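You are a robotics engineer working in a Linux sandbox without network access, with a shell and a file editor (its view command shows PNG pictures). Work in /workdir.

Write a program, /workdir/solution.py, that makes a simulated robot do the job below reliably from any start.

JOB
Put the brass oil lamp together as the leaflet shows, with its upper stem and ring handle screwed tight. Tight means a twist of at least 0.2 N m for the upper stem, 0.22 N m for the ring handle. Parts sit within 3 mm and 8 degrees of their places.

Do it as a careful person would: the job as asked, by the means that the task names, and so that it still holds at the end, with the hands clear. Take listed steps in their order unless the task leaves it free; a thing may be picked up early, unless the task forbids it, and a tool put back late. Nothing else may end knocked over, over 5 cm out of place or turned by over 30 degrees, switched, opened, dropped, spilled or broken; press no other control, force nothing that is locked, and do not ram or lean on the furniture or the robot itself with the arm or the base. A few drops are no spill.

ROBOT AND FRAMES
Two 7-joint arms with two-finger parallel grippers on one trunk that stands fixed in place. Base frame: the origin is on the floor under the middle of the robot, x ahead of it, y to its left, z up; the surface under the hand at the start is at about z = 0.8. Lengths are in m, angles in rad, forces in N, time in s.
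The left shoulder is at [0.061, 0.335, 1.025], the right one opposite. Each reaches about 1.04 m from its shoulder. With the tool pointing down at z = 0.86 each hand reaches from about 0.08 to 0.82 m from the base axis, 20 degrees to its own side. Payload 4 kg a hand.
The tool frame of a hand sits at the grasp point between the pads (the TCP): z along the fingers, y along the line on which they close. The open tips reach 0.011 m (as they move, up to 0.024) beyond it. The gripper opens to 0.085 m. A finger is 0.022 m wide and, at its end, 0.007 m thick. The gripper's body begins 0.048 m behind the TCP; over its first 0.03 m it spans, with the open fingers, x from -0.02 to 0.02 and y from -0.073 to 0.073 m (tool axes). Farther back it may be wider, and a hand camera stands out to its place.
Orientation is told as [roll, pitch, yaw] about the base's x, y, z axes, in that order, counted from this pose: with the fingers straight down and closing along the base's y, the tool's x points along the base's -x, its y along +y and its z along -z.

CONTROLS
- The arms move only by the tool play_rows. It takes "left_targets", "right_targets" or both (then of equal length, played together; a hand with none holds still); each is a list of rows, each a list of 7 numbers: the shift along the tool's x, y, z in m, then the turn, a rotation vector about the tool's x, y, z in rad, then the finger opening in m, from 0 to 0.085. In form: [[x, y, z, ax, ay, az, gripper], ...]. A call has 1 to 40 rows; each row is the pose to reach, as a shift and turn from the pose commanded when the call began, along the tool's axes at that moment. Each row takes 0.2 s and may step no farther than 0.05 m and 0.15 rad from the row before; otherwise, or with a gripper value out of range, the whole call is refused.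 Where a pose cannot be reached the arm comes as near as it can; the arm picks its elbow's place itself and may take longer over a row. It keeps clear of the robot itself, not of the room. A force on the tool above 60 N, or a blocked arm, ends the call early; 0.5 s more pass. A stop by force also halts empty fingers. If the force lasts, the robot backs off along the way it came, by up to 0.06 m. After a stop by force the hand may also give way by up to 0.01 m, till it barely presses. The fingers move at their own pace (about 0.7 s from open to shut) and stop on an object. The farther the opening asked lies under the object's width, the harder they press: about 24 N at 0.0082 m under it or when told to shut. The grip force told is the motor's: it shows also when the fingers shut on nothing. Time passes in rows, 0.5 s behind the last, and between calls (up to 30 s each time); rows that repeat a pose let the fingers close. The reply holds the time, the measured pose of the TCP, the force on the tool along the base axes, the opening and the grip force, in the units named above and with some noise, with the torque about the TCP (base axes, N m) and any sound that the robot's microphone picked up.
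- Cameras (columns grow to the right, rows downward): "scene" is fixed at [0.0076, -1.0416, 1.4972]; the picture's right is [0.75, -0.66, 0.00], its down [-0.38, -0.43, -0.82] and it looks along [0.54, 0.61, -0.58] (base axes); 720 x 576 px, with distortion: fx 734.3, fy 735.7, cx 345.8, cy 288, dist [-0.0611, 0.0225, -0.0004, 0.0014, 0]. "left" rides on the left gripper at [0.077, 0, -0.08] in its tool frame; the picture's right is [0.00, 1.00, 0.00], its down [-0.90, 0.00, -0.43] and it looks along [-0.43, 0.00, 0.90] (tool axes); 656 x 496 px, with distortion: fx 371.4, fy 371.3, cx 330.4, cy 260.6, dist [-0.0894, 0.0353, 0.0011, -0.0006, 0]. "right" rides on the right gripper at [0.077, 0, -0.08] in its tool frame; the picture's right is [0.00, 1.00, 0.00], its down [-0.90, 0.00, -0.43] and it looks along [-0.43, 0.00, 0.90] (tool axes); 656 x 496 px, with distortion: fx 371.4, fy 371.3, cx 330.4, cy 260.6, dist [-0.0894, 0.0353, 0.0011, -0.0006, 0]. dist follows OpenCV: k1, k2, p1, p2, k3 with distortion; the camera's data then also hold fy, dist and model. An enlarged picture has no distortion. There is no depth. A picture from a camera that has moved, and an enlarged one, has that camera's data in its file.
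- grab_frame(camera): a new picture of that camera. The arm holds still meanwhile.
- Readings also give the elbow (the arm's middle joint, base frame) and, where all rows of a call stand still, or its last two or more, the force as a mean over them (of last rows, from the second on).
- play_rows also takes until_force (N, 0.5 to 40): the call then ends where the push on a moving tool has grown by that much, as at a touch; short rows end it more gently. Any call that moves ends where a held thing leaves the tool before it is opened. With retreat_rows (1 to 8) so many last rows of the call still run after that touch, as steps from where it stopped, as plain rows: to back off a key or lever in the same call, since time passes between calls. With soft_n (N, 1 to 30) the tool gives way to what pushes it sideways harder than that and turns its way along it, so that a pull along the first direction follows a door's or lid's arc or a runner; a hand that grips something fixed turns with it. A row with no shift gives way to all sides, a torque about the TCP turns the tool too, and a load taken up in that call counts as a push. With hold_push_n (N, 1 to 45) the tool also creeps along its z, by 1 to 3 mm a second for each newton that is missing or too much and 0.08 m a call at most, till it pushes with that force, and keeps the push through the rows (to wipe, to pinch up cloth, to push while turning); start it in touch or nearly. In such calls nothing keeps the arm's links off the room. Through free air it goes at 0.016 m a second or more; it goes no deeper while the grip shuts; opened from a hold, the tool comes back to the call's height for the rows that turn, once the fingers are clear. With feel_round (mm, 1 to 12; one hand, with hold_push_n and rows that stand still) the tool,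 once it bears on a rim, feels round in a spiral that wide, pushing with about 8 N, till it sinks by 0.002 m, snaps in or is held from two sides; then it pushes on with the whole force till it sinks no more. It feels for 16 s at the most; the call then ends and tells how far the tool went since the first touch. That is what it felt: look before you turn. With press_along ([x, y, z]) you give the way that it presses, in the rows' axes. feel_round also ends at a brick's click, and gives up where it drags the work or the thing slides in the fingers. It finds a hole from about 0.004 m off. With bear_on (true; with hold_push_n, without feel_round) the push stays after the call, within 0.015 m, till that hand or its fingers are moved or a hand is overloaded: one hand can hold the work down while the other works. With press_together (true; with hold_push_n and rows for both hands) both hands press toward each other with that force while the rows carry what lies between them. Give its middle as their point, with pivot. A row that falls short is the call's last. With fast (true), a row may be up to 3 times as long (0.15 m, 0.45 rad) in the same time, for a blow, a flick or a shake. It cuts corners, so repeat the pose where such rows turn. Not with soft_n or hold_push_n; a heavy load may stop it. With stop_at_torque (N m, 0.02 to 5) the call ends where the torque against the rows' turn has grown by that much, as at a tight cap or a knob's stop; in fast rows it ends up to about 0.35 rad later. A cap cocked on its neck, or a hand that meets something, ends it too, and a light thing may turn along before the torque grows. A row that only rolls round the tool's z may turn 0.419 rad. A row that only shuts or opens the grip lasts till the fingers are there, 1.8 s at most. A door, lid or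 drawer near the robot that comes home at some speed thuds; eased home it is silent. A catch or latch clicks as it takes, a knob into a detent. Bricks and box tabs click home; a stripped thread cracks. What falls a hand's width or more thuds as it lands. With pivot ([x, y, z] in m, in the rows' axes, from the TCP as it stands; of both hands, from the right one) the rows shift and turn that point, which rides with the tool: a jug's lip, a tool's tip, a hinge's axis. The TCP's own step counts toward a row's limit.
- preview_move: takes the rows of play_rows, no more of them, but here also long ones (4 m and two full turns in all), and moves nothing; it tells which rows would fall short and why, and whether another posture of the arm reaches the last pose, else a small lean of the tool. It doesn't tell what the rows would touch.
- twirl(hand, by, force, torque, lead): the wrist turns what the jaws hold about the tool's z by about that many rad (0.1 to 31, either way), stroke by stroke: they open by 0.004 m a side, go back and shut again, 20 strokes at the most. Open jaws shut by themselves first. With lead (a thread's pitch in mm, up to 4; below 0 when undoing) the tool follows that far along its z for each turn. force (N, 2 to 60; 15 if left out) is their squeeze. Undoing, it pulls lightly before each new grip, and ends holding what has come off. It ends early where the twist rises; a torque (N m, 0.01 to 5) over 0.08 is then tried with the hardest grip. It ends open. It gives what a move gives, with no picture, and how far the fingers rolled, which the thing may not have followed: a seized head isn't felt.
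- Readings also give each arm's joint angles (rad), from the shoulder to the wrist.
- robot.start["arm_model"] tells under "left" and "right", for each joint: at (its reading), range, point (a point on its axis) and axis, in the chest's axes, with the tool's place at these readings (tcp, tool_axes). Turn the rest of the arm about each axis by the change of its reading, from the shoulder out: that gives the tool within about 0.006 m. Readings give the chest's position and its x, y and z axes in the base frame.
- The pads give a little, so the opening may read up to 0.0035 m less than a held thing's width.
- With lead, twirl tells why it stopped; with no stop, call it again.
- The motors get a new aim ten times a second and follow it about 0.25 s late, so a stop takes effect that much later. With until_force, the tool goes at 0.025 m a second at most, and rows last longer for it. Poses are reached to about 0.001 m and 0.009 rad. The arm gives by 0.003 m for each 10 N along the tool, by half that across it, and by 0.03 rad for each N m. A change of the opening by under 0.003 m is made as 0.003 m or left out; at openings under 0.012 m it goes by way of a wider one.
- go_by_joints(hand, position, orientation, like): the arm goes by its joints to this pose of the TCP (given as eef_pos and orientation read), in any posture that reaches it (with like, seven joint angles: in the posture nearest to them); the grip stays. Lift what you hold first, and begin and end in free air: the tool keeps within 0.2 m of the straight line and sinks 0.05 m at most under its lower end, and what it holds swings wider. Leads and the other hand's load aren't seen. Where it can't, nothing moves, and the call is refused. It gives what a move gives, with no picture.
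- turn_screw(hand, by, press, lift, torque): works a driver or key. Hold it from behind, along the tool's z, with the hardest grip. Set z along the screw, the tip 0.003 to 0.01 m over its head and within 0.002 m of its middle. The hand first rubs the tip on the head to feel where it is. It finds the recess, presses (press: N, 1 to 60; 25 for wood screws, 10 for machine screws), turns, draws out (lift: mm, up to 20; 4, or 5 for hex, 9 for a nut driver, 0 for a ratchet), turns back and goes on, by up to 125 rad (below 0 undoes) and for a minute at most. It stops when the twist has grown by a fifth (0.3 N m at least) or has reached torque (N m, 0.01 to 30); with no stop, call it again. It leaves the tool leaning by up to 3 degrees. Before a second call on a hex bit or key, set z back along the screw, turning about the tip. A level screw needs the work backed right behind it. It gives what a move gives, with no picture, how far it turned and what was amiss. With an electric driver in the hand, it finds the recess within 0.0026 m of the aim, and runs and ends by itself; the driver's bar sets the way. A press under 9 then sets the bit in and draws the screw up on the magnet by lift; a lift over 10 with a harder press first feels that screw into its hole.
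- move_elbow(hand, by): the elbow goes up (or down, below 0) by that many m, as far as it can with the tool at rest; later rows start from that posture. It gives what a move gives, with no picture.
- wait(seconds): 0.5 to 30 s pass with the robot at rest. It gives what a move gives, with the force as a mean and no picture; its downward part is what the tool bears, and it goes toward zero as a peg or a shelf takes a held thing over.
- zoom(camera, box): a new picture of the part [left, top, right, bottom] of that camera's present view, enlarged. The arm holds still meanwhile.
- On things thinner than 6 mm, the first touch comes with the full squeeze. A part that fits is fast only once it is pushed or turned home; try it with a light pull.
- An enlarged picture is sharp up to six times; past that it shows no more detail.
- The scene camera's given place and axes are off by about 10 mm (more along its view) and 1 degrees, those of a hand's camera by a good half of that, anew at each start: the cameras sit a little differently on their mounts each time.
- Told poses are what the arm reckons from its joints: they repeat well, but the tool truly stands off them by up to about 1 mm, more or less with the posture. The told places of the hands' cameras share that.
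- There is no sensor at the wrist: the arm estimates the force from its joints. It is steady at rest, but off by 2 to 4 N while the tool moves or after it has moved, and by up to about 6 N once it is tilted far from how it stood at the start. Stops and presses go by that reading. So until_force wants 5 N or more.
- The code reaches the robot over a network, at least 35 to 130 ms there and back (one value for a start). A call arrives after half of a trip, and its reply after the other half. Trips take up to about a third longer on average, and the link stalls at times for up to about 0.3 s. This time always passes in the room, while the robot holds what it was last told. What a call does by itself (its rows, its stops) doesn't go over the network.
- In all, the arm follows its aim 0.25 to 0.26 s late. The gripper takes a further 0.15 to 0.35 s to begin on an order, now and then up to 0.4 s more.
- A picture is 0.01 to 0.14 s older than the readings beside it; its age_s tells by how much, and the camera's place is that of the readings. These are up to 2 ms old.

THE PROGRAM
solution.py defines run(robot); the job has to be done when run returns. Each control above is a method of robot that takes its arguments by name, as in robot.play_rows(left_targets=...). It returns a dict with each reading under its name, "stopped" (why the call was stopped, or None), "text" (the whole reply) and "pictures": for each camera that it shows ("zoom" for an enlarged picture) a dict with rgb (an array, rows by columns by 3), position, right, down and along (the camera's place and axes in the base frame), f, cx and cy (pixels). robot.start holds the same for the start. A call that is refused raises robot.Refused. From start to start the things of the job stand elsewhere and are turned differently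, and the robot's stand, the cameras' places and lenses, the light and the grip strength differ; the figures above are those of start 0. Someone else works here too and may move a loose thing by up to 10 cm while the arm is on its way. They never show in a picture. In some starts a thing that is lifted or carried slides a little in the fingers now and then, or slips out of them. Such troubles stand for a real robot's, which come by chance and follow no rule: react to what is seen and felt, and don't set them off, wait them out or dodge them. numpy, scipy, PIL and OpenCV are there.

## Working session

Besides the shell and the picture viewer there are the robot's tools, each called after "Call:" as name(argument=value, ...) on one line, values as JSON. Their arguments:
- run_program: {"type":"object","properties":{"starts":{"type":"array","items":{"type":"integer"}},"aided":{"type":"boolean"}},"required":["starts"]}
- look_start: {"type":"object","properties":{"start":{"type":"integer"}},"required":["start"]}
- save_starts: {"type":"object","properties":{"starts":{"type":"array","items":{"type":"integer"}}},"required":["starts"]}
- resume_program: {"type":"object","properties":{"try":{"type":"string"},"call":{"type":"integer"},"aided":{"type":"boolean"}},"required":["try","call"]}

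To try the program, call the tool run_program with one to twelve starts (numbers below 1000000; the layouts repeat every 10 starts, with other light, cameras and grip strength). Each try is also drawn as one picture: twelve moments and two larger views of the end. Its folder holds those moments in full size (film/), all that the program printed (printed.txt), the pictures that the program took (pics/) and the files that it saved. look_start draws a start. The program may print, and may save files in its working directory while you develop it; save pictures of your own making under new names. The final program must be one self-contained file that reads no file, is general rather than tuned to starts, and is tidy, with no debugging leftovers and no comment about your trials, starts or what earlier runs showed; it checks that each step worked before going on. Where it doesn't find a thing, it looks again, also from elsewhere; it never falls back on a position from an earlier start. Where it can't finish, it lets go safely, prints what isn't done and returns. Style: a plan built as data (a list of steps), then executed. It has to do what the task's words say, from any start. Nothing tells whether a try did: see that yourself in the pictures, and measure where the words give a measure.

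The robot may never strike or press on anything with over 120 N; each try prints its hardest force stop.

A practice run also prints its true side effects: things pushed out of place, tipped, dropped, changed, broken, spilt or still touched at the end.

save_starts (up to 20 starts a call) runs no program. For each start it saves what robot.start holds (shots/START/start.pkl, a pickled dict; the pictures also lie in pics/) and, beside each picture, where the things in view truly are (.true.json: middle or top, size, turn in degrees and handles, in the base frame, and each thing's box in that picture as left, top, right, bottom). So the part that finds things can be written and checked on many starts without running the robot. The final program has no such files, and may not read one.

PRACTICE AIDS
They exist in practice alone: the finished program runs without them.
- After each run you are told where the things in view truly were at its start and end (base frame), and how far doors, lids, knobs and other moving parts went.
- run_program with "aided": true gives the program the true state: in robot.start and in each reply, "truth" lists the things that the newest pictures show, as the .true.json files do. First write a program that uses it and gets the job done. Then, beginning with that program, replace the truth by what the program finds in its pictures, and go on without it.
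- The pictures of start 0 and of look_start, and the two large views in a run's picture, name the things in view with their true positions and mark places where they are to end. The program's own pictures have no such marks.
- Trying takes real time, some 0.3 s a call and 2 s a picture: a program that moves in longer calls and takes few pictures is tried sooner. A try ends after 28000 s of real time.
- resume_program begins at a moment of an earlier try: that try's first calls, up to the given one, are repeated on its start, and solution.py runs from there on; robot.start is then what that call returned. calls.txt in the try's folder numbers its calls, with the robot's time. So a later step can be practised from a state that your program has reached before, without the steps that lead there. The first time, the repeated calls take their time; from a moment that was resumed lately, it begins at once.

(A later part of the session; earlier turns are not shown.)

```bash
cd /workdir && wc -l src/*.py && cat src/p_steps.py
```

```text
    93 src/a_math.py
    78 src/b_shapes.py
   183 src/c_parts.py
    62 src/d_view.py
   153 src/e_fit.py
    97 src/f_chain.py
   149 src/g_arm.py
   219 src/h_bench.py
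   230 src/i_survey.py
   232 src/j_find.py
   235 src/k_grasp.py
    78 src/l_moves.py
   145 src/m_look.py
   400 src/n_handle.py
    61 src/o_place.py
   224 src/p_steps.py
    66 src/q_run.py
    92 src/x_dev.py
  2797 total


# ---------------------------------------------------------------- the steps

BAR_LEAD = 4 * DEG  # tightening the ring handle draws the bar round by about this much


def best_transfer(bench, arms, thing, holds, goals, best=None):
    """The best way for either arm to take a thing to one of these goals, if it is better than the one given."""
    for arm in sorted(arms.values(), key=lambda arm: -SIDE[arm.hand] * thing.middle[1]):
        best = plan_transfer(bench, arm, thing, holds, goals, best.cost - 0.3 if best else np.inf) or best
    note("plan", thing.kind.name, len(holds.turns), len(goals), describe(best))  # dev
    return best


def put_away(bench, arm):
    """Puts down what an arm holds: where it came from or at a free place."""
    for goal in itertools.chain([Goal(arm.origin[None], 0.035)], table_goals(bench, arm.load)):
        stance = stance_with_load(bench, arm, goal)
        if stance:
            return set_down(bench, arm, stance)
    raise Trouble(f"there is no place to put down the {arm.load.kind.name}")


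def set_aside(bench, arms, thing):
    """Moves a thing to a free place, as upright as one grip can get it, and looks how it lies; tells whether there was a way."""
    goals = list(table_goals(bench, thing))
    transfer = best_transfer(bench, arms, thing, grasps(thing.kind, rough=True), goals)
    if not transfer or transfer.place.part[2, 2] < 0.9:
        transfer = best_transfer(bench, arms, thing, pinches(thing), goals, transfer)
    if transfer:
        pick(bench, transfer)
        set_down(bench, transfer.arm, transfer.place)
        find_again(bench, arms, thing)
    return bool(transfer)


def take(bench, arms, kind, goal):
    """Gets a part into a hand that can put it at a goal; gives that arm and its stance.

    Where no grip serves, the part is first laid down more handily, or its neighbours are moved away.
    """
    for arm in (arm for arm in arms.values() if arm.load):
        stance = arm.load.kind is kind and stance_with_load(bench, arm, goal)
        if stance:
            return arm, stance
        put_away(bench, arm)
    for _ in range(4):
        things = sorted((thing for thing in bench.loose if thing.kind is kind), key=lambda thing: -thing.middle[2])
        if not things:
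            raise Trouble(f"the {kind.name} is not to be seen")
        for thing in things:
            transfer = best_transfer(bench, arms, thing, grasps(kind), [goal])
            if transfer:
                pick(bench, transfer)
                return transfer.arm, transfer.place
        away = {other: reach_of(other, things[0].middle) for other in bench.loose if other.kind not in (kind, FOOT, SHADE)}
        neighbours = sorted((other for other in away if away[other] < 0.09), key=away.get)
        if not any(set_aside(bench, arms, thing) for thing in things + neighbours):
            break
    raise Trouble(f"there is no way to bring the {kind.name} to its place")


def stand(bench, arms, step):
    """Stands the foot where a hand can come straight down on the finished lamp."""
    foot = bench.part(FOOT)
    bench.spot = lamp_spot(bench, arms)
    note("spot", bench.spot / MM, foot.T[:3, 3] / MM, bench.edge)  # dev
    for arm in arms.values():
        choose_rest(bench, arm, bench.spot)
    for thing in bench.loose:
        if thing is not foot and reach_of(thing, bench.spot) < FOOT_ROOM and not set_aside(bench, arms, thing):
            raise Trouble(f"the {thing.kind.name} cannot be moved out of the foot's way")
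    if np.linalg.norm(foot.T[:3, 3] - bench.spot) > 5 * MM:
        set_down(bench, *take(bench, arms, FOOT, Goal(shifted(YAWS, bench.spot), 0.035)))
    foot.T = pose(p=foot.T[:3, 3])
    check_seats(bench, arms, [foot])
    return foot


def seats(bench, step):
    """The poses in which a step's part may end."""
    host = bench.part(step.host)
    turns = look_alikes(SHADE) if step.kind is SHADE else YAWS
    if step.kind is BAR:
        turns = spin(heading(bench.part(FONT).T) + BAR_LEAD - heading(host.T)) @ look_alikes(FONT)
    return host.T @ shifted(turns, np.array(step.seat) * MM)


def nearest_seat(bench, step, T):
    poses = seats(bench, step)
    return poses[np.argmax((poses[:, :3, :3] * T[:3, :3]).sum((1, 2)))]


def insert(bench, arm, stance, step):
    """Takes aim with the part that is held over its seat and slides it in; where it meets the rim, it aims a little aside."""
    thing, depth, misses = arm.load, step.depth * MM, 0
    for _ in range(8):
        mouth = nearest_seat(bench, step, stance.part)[:3, 3] + depth * UP
        arm.line(showing_pose(bench, arm, mouth))
        change = sight(bench, arm, bench.part(step.host), mouth)
        if change is None:
            break
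        if departure(stance.part, thing, stance.tool @ arm.hold) > 5 * MM:
            raise Trouble(f"the {thing.kind.name} has slid in the fingers")
        if change < 2.5 * MM:
            aside = 0.8 * MM * np.sqrt(misses) * rot(2.4 * misses * UP) @ EX
            if slide_in(arm, stance, shifted(nearest_seat(bench, step, stance.part), aside) @ inv(arm.hold), depth, step.short * MM):
                return
            withdraw(arm)
            misses += 1
    put_away(bench, arm)
    raise Trouble(f"the {thing.kind.name} could not be brought into its seat")


def slot_reach(bench, arms, bars):
    """For each pose of the bar, a cost for how awkwardly the arm on the shades' side gets to its two slots."""
    arm = arms["left" if sum(thing.T[1, 3] for thing in bench.things if thing.kind is SHADE) > 0 else "right"]
    tools = tool_pose([[(x, 0, 0.095)] for x in (SLOT_RADIUS, -SLOT_RADIUS)], np.array([90, -90]) * DEG, 30 * DEG)
    costs = arm.chain.postures((bars[:, None, None] @ tools).reshape(-1, 4, 4))[1].reshape(len(bars), 2, -1).min(2)
    note("slots", arm.hand, costs.ravel(), [heading(T) / DEG for T in bars])  # dev
    return 2 * np.minimum(costs, 3).sum(1)


def mount(bench, arms, step):
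    """Slides a part over its rod or into its socket and lets it settle."""
    poses = seats(bench, step)
    later = slot_reach(bench, arms, poses) if step.kind is BAR else 0.0
    arm, stance = take(bench, arms, step.kind, Goal(poses, (step.depth + 14) * MM, lambda tools: poor_sight(tools) + later))
    thing = arm.load
    carry(bench, arm, stance)
    with contextlib.suppress(Slip):
        insert(bench, arm, stance, step)
    thing.T, thing.host, thing.lost = nearest_seat(bench, step, stance.part), bench.part(step.host), False
    let_go(arm)
    bench.done[step] = thing
    check_seats(bench, arms, [thing])
    return thing


def winding_stance(bench, arms, thing, thread):
    """The arm that best comes straight down on a threaded part while the other braces the lamp, and its stance."""
    hold, goal, options = pose(TOOL_DOWN, thread.height * MM * UP), Goal(thing.T @ look_alikes(thing.kind), 0.0), []
    for arm in arms.values():
        stance = Stances(bench, arm, thing, goal, hold[None], [thread.span * MM]).best(0)
        if stance:
            brace = bracing(bench, arm.other, thread.brace)
            note("screw", arm.hand, stance.cost, stance.q_back, "brace", brace and brace.cost)  # dev
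            options.append((stance.cost + (0.5 * brace.cost if brace else 4), arm, stance))
    if not options:
        raise Trouble(f"no hand can come down on the {thing.kind.name}")
    return min(options, key=lambda option: option[0])[1:]


def screw(bench, arms, step):
    """Screws a part that stands on its thread tight; the bar under the ring handle is kept in line meanwhile."""
    thing, thread = bench.part(step.kind), step.thread
    arm, stance = winding_stance(bench, arms, thing, thread)
    reach_round(bench, arm, thing, stance, [arm, arm.other], 2 * MM)
    start, seat = arm.T, apply(thing.host.T, np.array(step.seat) * MM)
    winder = Winder(arm, thing, thread, seat)
    if hold_still(bench, arm.other, thread.brace) and thing.kind is RING:
        winder.ease()
        line_up_bar(bench, arm.other)
    try:
        tight = winder.wind_home()
    finally:
        turned = spin(heading(arm.T @ inv(start)) if thing.kind.turns else 0.0)
        thing.T = shifted(pose(thing.T[:3, :3]) @ turned, seat + PITCH * max(winder.turns_left, 0) * UP)
    withdraw(arm.other)
    withdraw(arm)
    if not tight:
        raise Trouble(f"the {thing.kind.name} does not get tight")
    check_seats(bench, arms, [thing])
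    if thing.kind is RING and abs(bar_skew(bench)) > 7 * DEG:
        raise Trouble("the bar is out of line")
    thing.kind is RING and note("skew", bar_skew(bench) / DEG)  # dev
    return thing


def finish(bench, arms, step):
    """Takes the hands away and checks the parts that nothing holds down."""
    for arm in arms.values():
        get_ready(bench, arm)
    check_seats(bench, arms, [thing for thing in bench.things if thing.kind in (WICK, BAR, RING, SHADE)])


@dataclass(eq=False)
class Step:
    """One thing to do. Lengths are in mm.

    seat: where the part ends in its host's frame; depth: how far it slides to get there; short: how high over it the fingers open.
    """
    action: callable
    kind: Kind = None
    host: Kind = None
    seat: tuple = None
    depth: float = 0.0
    short: float = 2.0
    thread: Thread = None

    def __str__(self):
        return self.action.__name__ + (f" the {self.kind.name}" if self.kind else "")


PLAN = [
    Step(stand, FOOT),
    Step(mount, BALUSTER, FOOT, (0, 0, 28), 144),
    Step(mount, PAN, FOOT, (0, 0, 66), 106),
    Step(mount, BEAD, FOOT, (0, 0, 82), 90),
    Step(mount, FONT, FOOT, (0, 0, 100), 72),
    *[Step(mount, WICK, FONT, (x, y, 27.6), 12.4) for x, y in ((58, 0), (-58, 0), (0, 58), (0, -58))],
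    Step(mount, LID, FOOT, (0, 0, 140), 32),
    Step(mount, STEM, FOOT, (0, 0, 165), 7, short=-1),
    Step(screw, STEM, seat=(0, 0, 160), thread=Thread(
        26, 26, 32, 0.4, least_twist=0.2, most_twist=0.42, brace=Brace(FONT, (58, 0, 29), 18, tuple(range(-40, 41, 10))))),
    Step(mount, BAR, STEM, (0, 0, 40), 36),
    Step(mount, COLLAR, STEM, (0, 0, 54.2), 21.8),
    Step(mount, RING, STEM, (0, 0, 71.5), 4.5, short=-2.5),
    Step(screw, RING, seat=(0, 0, 66.2), thread=Thread(
        6.4, 36, 50, 0.08, least_twist=0.22, most_twist=0.38, brace=Brace(BAR, (58, 0, 8), 24.4, (0,)))),
    *[Step(mount, SHADE, BAR, (x, 0, 3.2), 12.8) for x in (58, -58)],
    Step(finish),
]
```

```bash
cd /workdir && cat src/n_handle.py
```

```text
# ---------------------------------------------------------------- measuring parts in the hand and on the lamp

SWELL = 0.3 * MM
IN_HAND = (1.5 * MM, 0.6 * MM, 1.5 * MM, 0.015, 0.1, 0.015)
SEATED = (1.5 * MM, 1.5 * MM, 1.5 * MM, 0.04, 0.04, 0.05)
SLIDES = np.array([pose(rot(EY * turn), (x, 0, z)) for x, z, turn in itertools.product((-7 * MM, 0, 7 * MM), (0, 8 * MM), (-0.25, 0, 0.25))])


def standing(thing, shift=2.5 * MM, rise=1 * MM):
    """A guess at a thing that can only have shifted and turned on its spot."""
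    return Guess(*thing.body, (shift, shift, rise, 1e-4, 1e-4, 0.1 if thing.kind.turns else 1e-4), swell=SWELL)


def twists(thing):
    """Poses to which a standing thing may have been turned."""
    turns = np.arange(0.15, np.pi / thing.kind.turns, 0.15) if thing.kind.turns else ()
    return [thing.T @ spin(side * turn) for turn in turns for side in (1, -1)]


def fit_again(guess, starts, views, others, drifts):
    """The guess, or one fitted from another of these starts that the pictures bear out clearly better."""
    best = guess
    for T in starts if guess.support < 0.5 else ():
        other = replace(guess, T=T)
        fit([other], views, others, (5, 3, 1.5, 0.8), drifts)
        best = other if other.support > max(best.support, guess.support + 0.08) and other.shown.sum() > 0.5 * guess.shown.sum() else best
    return best


def departure(before, thing, after):
    """How far a thing's surface has gone from one pose to another, at the most."""
    points = thing.kind.shape.cloud(6 * MM)
    if not thing.kind.turns:
        after = after @ spin(-heading(inv(before) @ after))
    return np.linalg.norm(apply(after, points) - apply(before, points), axis=1).max()


def line_up(bench, thing, held, views):
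    """Slides the lamp and the second camera to where two views show its larger parts; a thin rod alone is easily mistaken."""
    parts = [part for part in bench.things if part not in bench.loose and part.kind in (FOOT, PAN, FONT, LID, STEM, BAR)]
    guesses = [standing(part, 0.6 * MM, 0.7 * MM) for part in parts]
    others = bench.bodies([thing, *parts]) + fingers_in(views[0])
    _, drift, slid = fit([held, *guesses], views, others, (5, 3, 1.5, 0.8), (0.0, 2 * MM), 2 * MM)
    note("line up", slid / MM, drift / MM, [guess.support for guess in guesses])  # dev
    if any(guess.clear for guess in guesses):
        bench.slide_lamp(slid)
        views[1].T = shifted(views[1].T, -drift)


def sight(bench, arm, host, mouth):
    """Measures with both cameras how the held thing sits in the fingers and where its host stands.

    Gives the larger change, or None if the pictures don't show the thing.
    """
    thing, stood = arm.load, host.T
    views = [zoom_on(eye, np.r_[thing.corners, mouth + 0.012 * np.r_[np.eye(3), -np.eye(3)]], 4 * MM) for eye in (arm, arm.other)]
    [keep(v, "sight", kind=thing.kind.name, T=thing.T, tool=arm.T, host=host.kind.name, H=host.T, others=[(t.kind.name, t.T) for t in bench.things if t not in (thing, host)]) for v in views]  # dev
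    held, drifts = Guess(*thing.body, IN_HAND, arm.T, SWELL), (0.0, 1.5 * MM)
    if host.kind in (FOOT, STEM):
        line_up(bench, thing, held, views)
    lamp, others = standing(host, 1 * MM, 0.7 * MM), bench.bodies([thing, host]) + fingers_in(views[0])
    fit([held, lamp], views, others, (4, 2.5, 1.5, 0.8, 0.5), drifts)
    if min(held.support, lamp.support) < 0.5:
        note("poor sight", held.borne / held.shown, lamp.borne / lamp.shown)  # dev
        held = fit_again(held, arm.T @ SLIDES @ arm.hold, views, [*others, host.body], drifts)
        lamp = fit_again(lamp, twists(host), views, [*others, (held.shape, held.T)], drifts)
        fit([held, lamp], views, others, (2.5, 1.5, 0.8, 0.5), drifts)
    D = inv(arm.T) @ held.T @ inv(thing.T) @ arm.T  # dev
    note("sight", thing.kind.name, held.borne / held.shown, D[:3, 3] / MM, rotvec(D[:3, :3]) / DEG, "lamp", lamp.borne / lamp.shown, (lamp.shown / MM).round(), (lamp.T - host.T)[:3, 3] / MM, heading(lamp.T @ inv(host.T)) / DEG)  # dev
    if lamp.shown.sum() > 30 * MM and lamp.support < 0.3:
        check_seats(bench, {eye.hand: eye for eye in (arm, arm.other)}, [host])
        raise Trouble(f"the {host.kind.name} is not where it was")
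    if not held.clear:
        return None
    stands = lamp.T if lamp.clear else host.T
    change = max(departure(thing.T, thing, held.T), departure(stood, host, stands))
    arm.hold, thing.T = inv(arm.T) @ held.T, held.T
    bench.slide_lamp((stands - host.T)[:3, 3])
    bench.move(host, stands)
    return change


def astray(bench, arms, things, views):
    """Measures the lamp in these views; gives the things that they don't show in their seats, with how much they show of each."""
    hosts, hands = [thing.host for thing in things], [arm.body for arm in arms.values()]
    shown = [thing for thing in dict.fromkeys([*bench.done.values(), *things]) if thing in things or (thing and thing in hosts)]
    bearers = [thing for thing in shown if thing in hosts or thing.kind in (FOOT, FONT, BAR)]

    def fitted():
        guesses = {thing: standing(thing, 0.4 * MM) if thing in bearers else Guess(*thing.body, SEATED, swell=SWELL) for thing in shown}
        slid = fit(list(guesses.values()), views, bench.bodies(shown) + hands, (4, 2.5, 1.5, 0.8), 1.5 * MM, 2.5 * MM)[-1]
        note("slid", slid / MM)  # dev
        bench.slide_lamp(slid * any(guesses[thing].clear for thing in bearers))
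        return guesses

    guesses = fitted()
    for thing in bearers:
        guess = fit_again(guesses[thing], twists(thing), views, bench.bodies([thing]) + hands, 1.5 * MM)
        if guess.clear and departure(thing.T, thing, guess.T) > 3 * MM:
            note("shoved", thing.kind.name, (guess.T - thing.T)[:3, 3] / MM, heading(guess.T @ inv(thing.T)) / DEG)  # dev
            bench.move(thing, guess.T)
            guesses = fitted()
    [keep(v, "check", others=[(t.kind.name, t.T) for t in bench.things], fitted=[(t.kind.name, g.T) for t, g in guesses.items()]) for v in views]  # dev
    doubtful = {}
    for thing, guess in guesses.items():
        off = apply(guess.T, thing.kind.shape.middle) - thing.middle
        note("check", thing.kind.name, guess.borne / guess.shown, (guess.shown / MM).round(), off / MM, rotvec(guess.T[:3, :3] @ thing.T[:3, :3].T) / DEG)  # dev
        if guess.clear and thing in bearers:
            bench.move(thing, guess.T)
        if thing in things and not (guess.clear and (thing in bearers or np.linalg.norm(off[:2]) < 4 * MM) and abs(off[2]) < 2.8 * MM):
            doubtful[thing] = guess.shown.max()
    return doubtful


def check_seats(bench, arms, needed):
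    """Checks that these parts sit on the lamp, and so do the loosely held ones in sight; looks closer where in doubt."""
    things = [thing for thing in bench.things if thing in needed or (thing.host and thing.kind in (WICK, BAR, SHADE))]
    views = [zoom_on(arm, np.concatenate([thing.corners for thing in things]), 15 * MM) for arm in arms.values()]
    sites = {thing: Site(thing.middle, thing.kind.shape.radius + 0.025, [thing.kind])
             for thing, shown in astray(bench, arms, things, views).items() if thing in needed or shown > 45 * MM}
    examine(bench, arms, list(sites.values()))
    for thing, site in sites.items():
        thing.lost = not site.views or bool(astray(bench, arms, [thing], site.views))
    lost = [thing.kind.name for thing in sites if thing.lost]
    if lost:
        raise Trouble(f"not in its seat: {', '.join(lost)}")


# ---------------------------------------------------------------- taking and putting down

def creep(arm, goal, pace, force):
    """Goes straight to a pose by so much a row; tells whether a touch stopped it."""
    return arm.line(goal, pace, until_force=force)


def withdraw(arm):
    """Draws a hand straight out of a tight place: upward with its load, or else open and the way it came."""
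    stance, arm.stance = arm.stance, None
    if stance and arm.load:
        arm.line(shifted(arm.T, (stance.above - arm.T)[2, 3] * UP), 0.008)
    elif stance:
        arm.fingers(stance.opening)
        arm.line(shifted(arm.T, (stance.back - stance.tool)[:3, 3]), 0.012)


def reach_round(bench, arm, thing, stance, eyes, rise):
    """Brings the open fingers round a thing, after a last look at it."""
    if not arm.other.stance:
        make_way(bench, arm.other)
    arm.fingers(stance.opening)
    travel(bench, arm, stance.q_back)
    arm.line(stance.back)
    guess, views = standing(thing, rise=rise), [zoom_on(eye, thing.corners) for eye in eyes]
    [keep(v, "close", kind=thing.kind.name, T=thing.T) for v in views]  # dev
    guess.slack = (*guess.slack[:5], 0.1 if thing.kind.turns or thing.T[2, 2] < 0.99 else 1e-4)
    fit([guess], views, bench.bodies([thing]) + fingers_in(views[0]), (4, 2.5, 1.5, 0.8), (0.0, 1.5 * MM)[:len(views)])
    change, moved = guess.T @ inv(thing.T), departure(thing.T, thing, guess.T)
    note("pick", thing.kind.name, arm.hand, guess.borne / guess.shown, (guess.shown / MM).round(), (apply(change, thing.middle) - thing.middle) / MM, heading(change) / DEG)  # dev
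    if guess.clear:
        bench.move(thing, guess.T)
    elif thing.host:
        check_seats(bench, {eye.hand: eye for eye in eyes}, [thing])
    else:
        thing.lost = True
    if not guess.clear or moved > 6 * MM:
        raise Trouble(f"the {thing.kind.name} is not where it was")
    arm.line(change @ stance.back)
    arm.stance = stance
    if creep(arm, change @ stance.tool, 5 * MM, 12):
        thing.lost = not thing.host
        raise Trouble(f"the fingers met something on the way to the {thing.kind.name}")


def put_straight_down(bench, arm):
    """Lowers what an arm holds till it touches something, and lets go."""
    start = arm.T
    creep(arm, shifted(start, (bench.table - arm.load.corners[:, 2].min()) * UP), 3 * MM, 7)
    arm.load = None
    arm.fingers(arm.gap + 10 * MM)
    arm.line(shifted(arm.T, (start - arm.T)[:3, 3]))


def pick(bench, transfer):
    arm, thing, stance = transfer.arm, transfer.thing, transfer.pick
    bench.tried.append((thing.kind, arm.hand, transfer.hold))
    reach_round(bench, arm, thing, stance, [arm], 0.2 * MM)
    arm.fingers(0)
    note("gripped", arm.gap / MM, transfer.width / MM, arm.read("finger_force"))  # dev
    if abs(arm.gap - transfer.width) > 4.5 * MM:
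        thing.lost = True
        raise Trouble(f"the fingers missed the {thing.kind.name}")
    arm.load, arm.hold = thing, inv(stance.tool) @ stance.part
    arm.origin, gap = arm.T @ arm.hold, arm.gap
    withdraw(arm)
    if abs(arm.gap - gap) > 1.8 * MM:
        thing.lost = True
        put_straight_down(bench, arm)
        raise Trouble(f"the {thing.kind.name} has slid in the fingers")


def let_go(arm):
    arm.load = None
    withdraw(arm)


def carry(bench, arm, stance):
    make_way(bench, arm.other)
    travel(bench, arm, stance.q_above)
    arm.line(stance.above)


def set_down(bench, arm, stance):
    """Carries the held thing to a place on the table, lowers it till it rests there and lets go."""
    carry(bench, arm, stance)
    arm.stance = stance
    creep(arm, shifted(stance.part @ inv(arm.hold), -1 * MM * UP), 2 * MM, 7)
    arm.load.T = stance.part
    let_go(arm)


def stance_with_load(bench, arm, goal):
    """The best way to put down at a goal what an arm holds, as it holds it; or None."""
    return Stances(bench, arm, arm.load, goal, inv(arm.hold)[None], [arm.gap]).best(0)


# ---------------------------------------------------------------- sliding a part into its seat

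def poor_sight(tools):
    """A cost for tool poses whose camera looks upward, or along the line on which the other hand's camera looks."""
    along = tools[..., :3, :3] @ unit(-CAMERA[:3, 3])
    return ramp(np.abs(along[..., 1]), 0.65, 0.9) + 0.6 * ramp(along[..., 2], -0.1, 0.3)


def showing_pose(bench, arm, mouth):
    """The nearest free pose beside the present one at which the held thing does not hide mouth from the hand's camera."""
    own = np.r_[apply(arm.hold, arm.load.kind.shape.cloud(3 * MM)), finger_shape(round(arm.gap / MM)).cloud(3 * MM)]
    ways = spin(np.arange(12) * np.pi / 6)[:, :3, 0]
    space = Space(bench, arm)
    for T in shifted(arm.T, np.concatenate([[np.zeros(3)], *(ways * r for r in np.arange(0.01, 0.09, 0.006))])):
        local = apply(inv(T), mouth) - CAMERA[:3, 3]
        if angle_between(own - CAMERA[:3, 3], local).min() * np.linalg.norm(local) > 11 * MM:
            path = arm.chain.follow(arm.q, between(arm.T, T, 0.015))
            if path is not None and space.room(path).min() > 5 * MM:
                return T
    return arm.T


def feel_for_mouth(arm):
    """Has a part that bears on the rim of its seat feel round for the way in; tells whether it sank."""
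    height = arm.T[2, 3]
    arm.play(np.zeros((2, 6)), hold_push_n=5, feel_round=3, press_along=(-arm.T[2, :3]).tolist())
    note("felt", (arm.T[2, 3] - height) / MM)  # dev
    return arm.T[2, 3] < height - 2 * MM


def slide_in(arm, stance, tool, depth, short):
    """Lowers the held part by depth towards the tool pose at which it is seated, stopping short of it; tells whether it went in."""
    arm.line(shifted(tool, (depth + 10 * MM) * UP), 0.01)
    arm.stance = stance
    arm.line(shifted(tool, (depth + 4 * MM) * UP), 2 * MM)
    note("over", (arm.T - tool)[:3, 3] / MM - (0, 0, depth / MM + 4))  # dev
    touched = creep(arm, shifted(tool, max(depth - 8 * MM, short) * UP), 1 * MM, 6)
    note("entry", touched, (arm.T - tool)[:3, 3] / MM - (0, 0, depth / MM))  # dev
    if touched and arm.load.kind is SHADE:
        keep(arm.other.zoom(arm.load.T[:3, 3], 0.03), "watch")  # dev
        touched = not feel_for_mouth(arm)
        tool = shifted(tool, (arm.T - tool)[:3, 3] * (1, 1, 0))
    if not touched and (arm.T - tool)[2, 3] > short + 1 * MM:
        touched = creep(arm, shifted(tool, short * UP), 3 * MM if depth > 20 * MM else 1 * MM, 10)
        note("slide", touched, (arm.T - tool)[:3, 3] / MM)  # dev
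    keep(arm.other.zoom(arm.load.middle, 0.04), "watch")  # dev
    return not touched or (arm.T - tool)[2, 3] < min(short + 4 * MM, depth - 4 * MM)


# ---------------------------------------------------------------- screwing

PITCH, THREAD_TURNS = 1.25 * MM, 4.0


@dataclass
class Brace:
    """Where the free hand holds the lamp from the side, in mm, and from which headings about the radius, in degrees."""
    kind: Kind
    at: tuple
    width: float
    headings: tuple


@dataclass
class Thread:
    """How a part is screwed. Lengths are in mm, twists in N m.

    width: what the pads hold; span: what the open fingers turn round; height: the TCP's over the part's underside;
    pace: the roll in each row while the part runs free.
    """
    width: float
    span: float
    height: float
    pace: float
    least_twist: float
    most_twist: float
    brace: Brace


class Winder:
    """A hand that stands over a threaded part with its open fingers round it, and follows it down to its seat."""

    def __init__(self, arm, thing, thread, seat):
        self.arm, self.thing, self.thread = arm, thing, thread
        self.axis, self.lowest = arm.T[:2, 3], seat[2] + thread.height * MM

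    @property
    def turns_left(self):
        return THREAD_TURNS - self.thing.wound

    def stroke(self, grip, by, pace, limit):
        """Grips, rolls clockwise (or back, if by is below 0) and opens again; tells whether a twist of limit stopped the roll."""
        arm = self.arm
        if arm.roll_left < min(by + 0.4, np.pi - 0.3):
            arm.roll(-np.pi, 0.4)
            arm.line(pose(arm.T[:3, :3], (*self.axis, self.lowest + PITCH * max(self.turns_left, 0))))
        arm.fingers(grip)
        if abs(arm.gap - self.thread.width * MM) > 4.5 * MM:
            raise Trouble("the fingers have lost the part that they turn")
        start = arm.T
        stopped = arm.roll(min(by, arm.roll_left - 0.4), pace, stop_at_torque=limit)
        turned = angle_between(start[:3, 0], arm.T[:3, 0])
        self.thing.wound += np.sign(by) * turned / (2 * np.pi)
        if turned > 2.4:
            self.axis = (start + arm.T)[:2, 3] / 2
        moment, gap, force, z = arm.read("moment")[2], arm.gap, arm.read("finger_force"), arm.T[2, 3]  # dev
        arm.fingers(arm.stance.opening)
        note("wring", by, limit, stopped, turned, "twist", moment - arm.read("moment")[2], self.axis / MM, (z - self.lowest) / MM, "wound", self.thing.wound, gap / MM, force)  # dev
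        spy(arm)  # dev
        return stopped

    def ease(self):
        """Undoes the part by a quarter turn if it has been wound home before."""
        if self.turns_left < 0.3:
            self.thing.wound = THREAD_TURNS
            self.stroke(0.0, -np.pi / 2, 0.04, 2 * self.thread.most_twist)

    def holds(self, twist):
        """Gives a short turn with the hardest grip; tells whether the part stood up to this twist."""
        return self.stroke(0.0, 0.6, 0.03, twist)

    def tighten(self):
        """Turns a seated part as tight as the pads can without harm; tells whether that is well over what is needed."""
        enough, most = self.thread.least_twist + 0.05, self.thread.most_twist
        return self.holds(enough) and (self.holds(most) or (self.turns_left < -0.15 and self.holds(enough)))

    def wind_home(self):
        """Turns the part by half turns with a light grip till it seats, then tightens it; tells whether it got tight.

        The arm's estimate of the twist wanders, so a stop counts only near the thread's end or if it comes again and again.
        """
        thread, stalls = self.thread, 0
        for _ in range(24):
            before = self.turns_left
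            stopped = self.stroke((thread.width - 3) * MM, np.pi, thread.pace, thread.least_twist + 0.05)
            stalls = stalls + 1 if before - self.turns_left < 0.05 else 0
            if (self.turns_left < (0.2 if stopped else -0.1) or stalls > 2) and self.tighten():
                return True
        return False


def bracing(bench, arm, brace):
    """The best stance in which an arm can brace the lamp, or None."""
    thing, width = bench.part(brace.kind), brace.width * MM
    yaws, tilts = np.reshape(np.meshgrid(np.add(180, brace.headings), (80, 90, 100)), (2, -1)) * DEG
    holds = tool_pose(np.multiply(brace.at, MM), yaws, tilts) @ pose(p=(6 * MM - fingertip(width)) * UP)
    stances = Stances(bench, arm, thing, Goal(thing.T @ look_alikes(thing.kind), 0.0), holds, [width + 3 * MM] * len(holds))
    return min(filter(None, map(stances.best, range(len(holds)))), key=lambda stance: stance.cost, default=None)


def hold_still(bench, arm, brace):
    """Has a hand hold a part of the lamp so that it neither rattles nor turns along; tells whether there was a way to."""
    stance = bracing(bench, arm, brace)
    note("steady", stance and (stance.cost, stance.tool[:3, 2], stance.opening))  # dev
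    if stance:
        reach_round(bench, arm, bench.part(brace.kind), stance, [arm], 0.2 * MM)
        arm.fingers(0)
        note("braced", arm.gap / MM, arm.read("finger_force"), arm.read("force"))  # dev
    return bool(stance)


def bar_skew(bench):
    """By how much the bar is turned from the nearest two of the font's arms."""
    return wrap(4 * heading(bench.part(BAR).T @ inv(bench.part(FONT).T))) / 4


def line_up_bar(bench, arm):
    """Has the hand that holds the bar turn it in line with the font's arms."""
    bar, start = bench.part(BAR), arm.T
    note("skew", bar_skew(bench) / DEG)  # dev
    turns = spin(np.linspace(0, -bar_skew(bench), 2 + int(abs(bar_skew(bench)) / 0.03))[1:])
    arm.rows(bar.T @ turns @ inv(bar.T) @ start, until_force=8)
    bench.move(bar, bar.T @ spin(heading(arm.T @ inv(start))))
```

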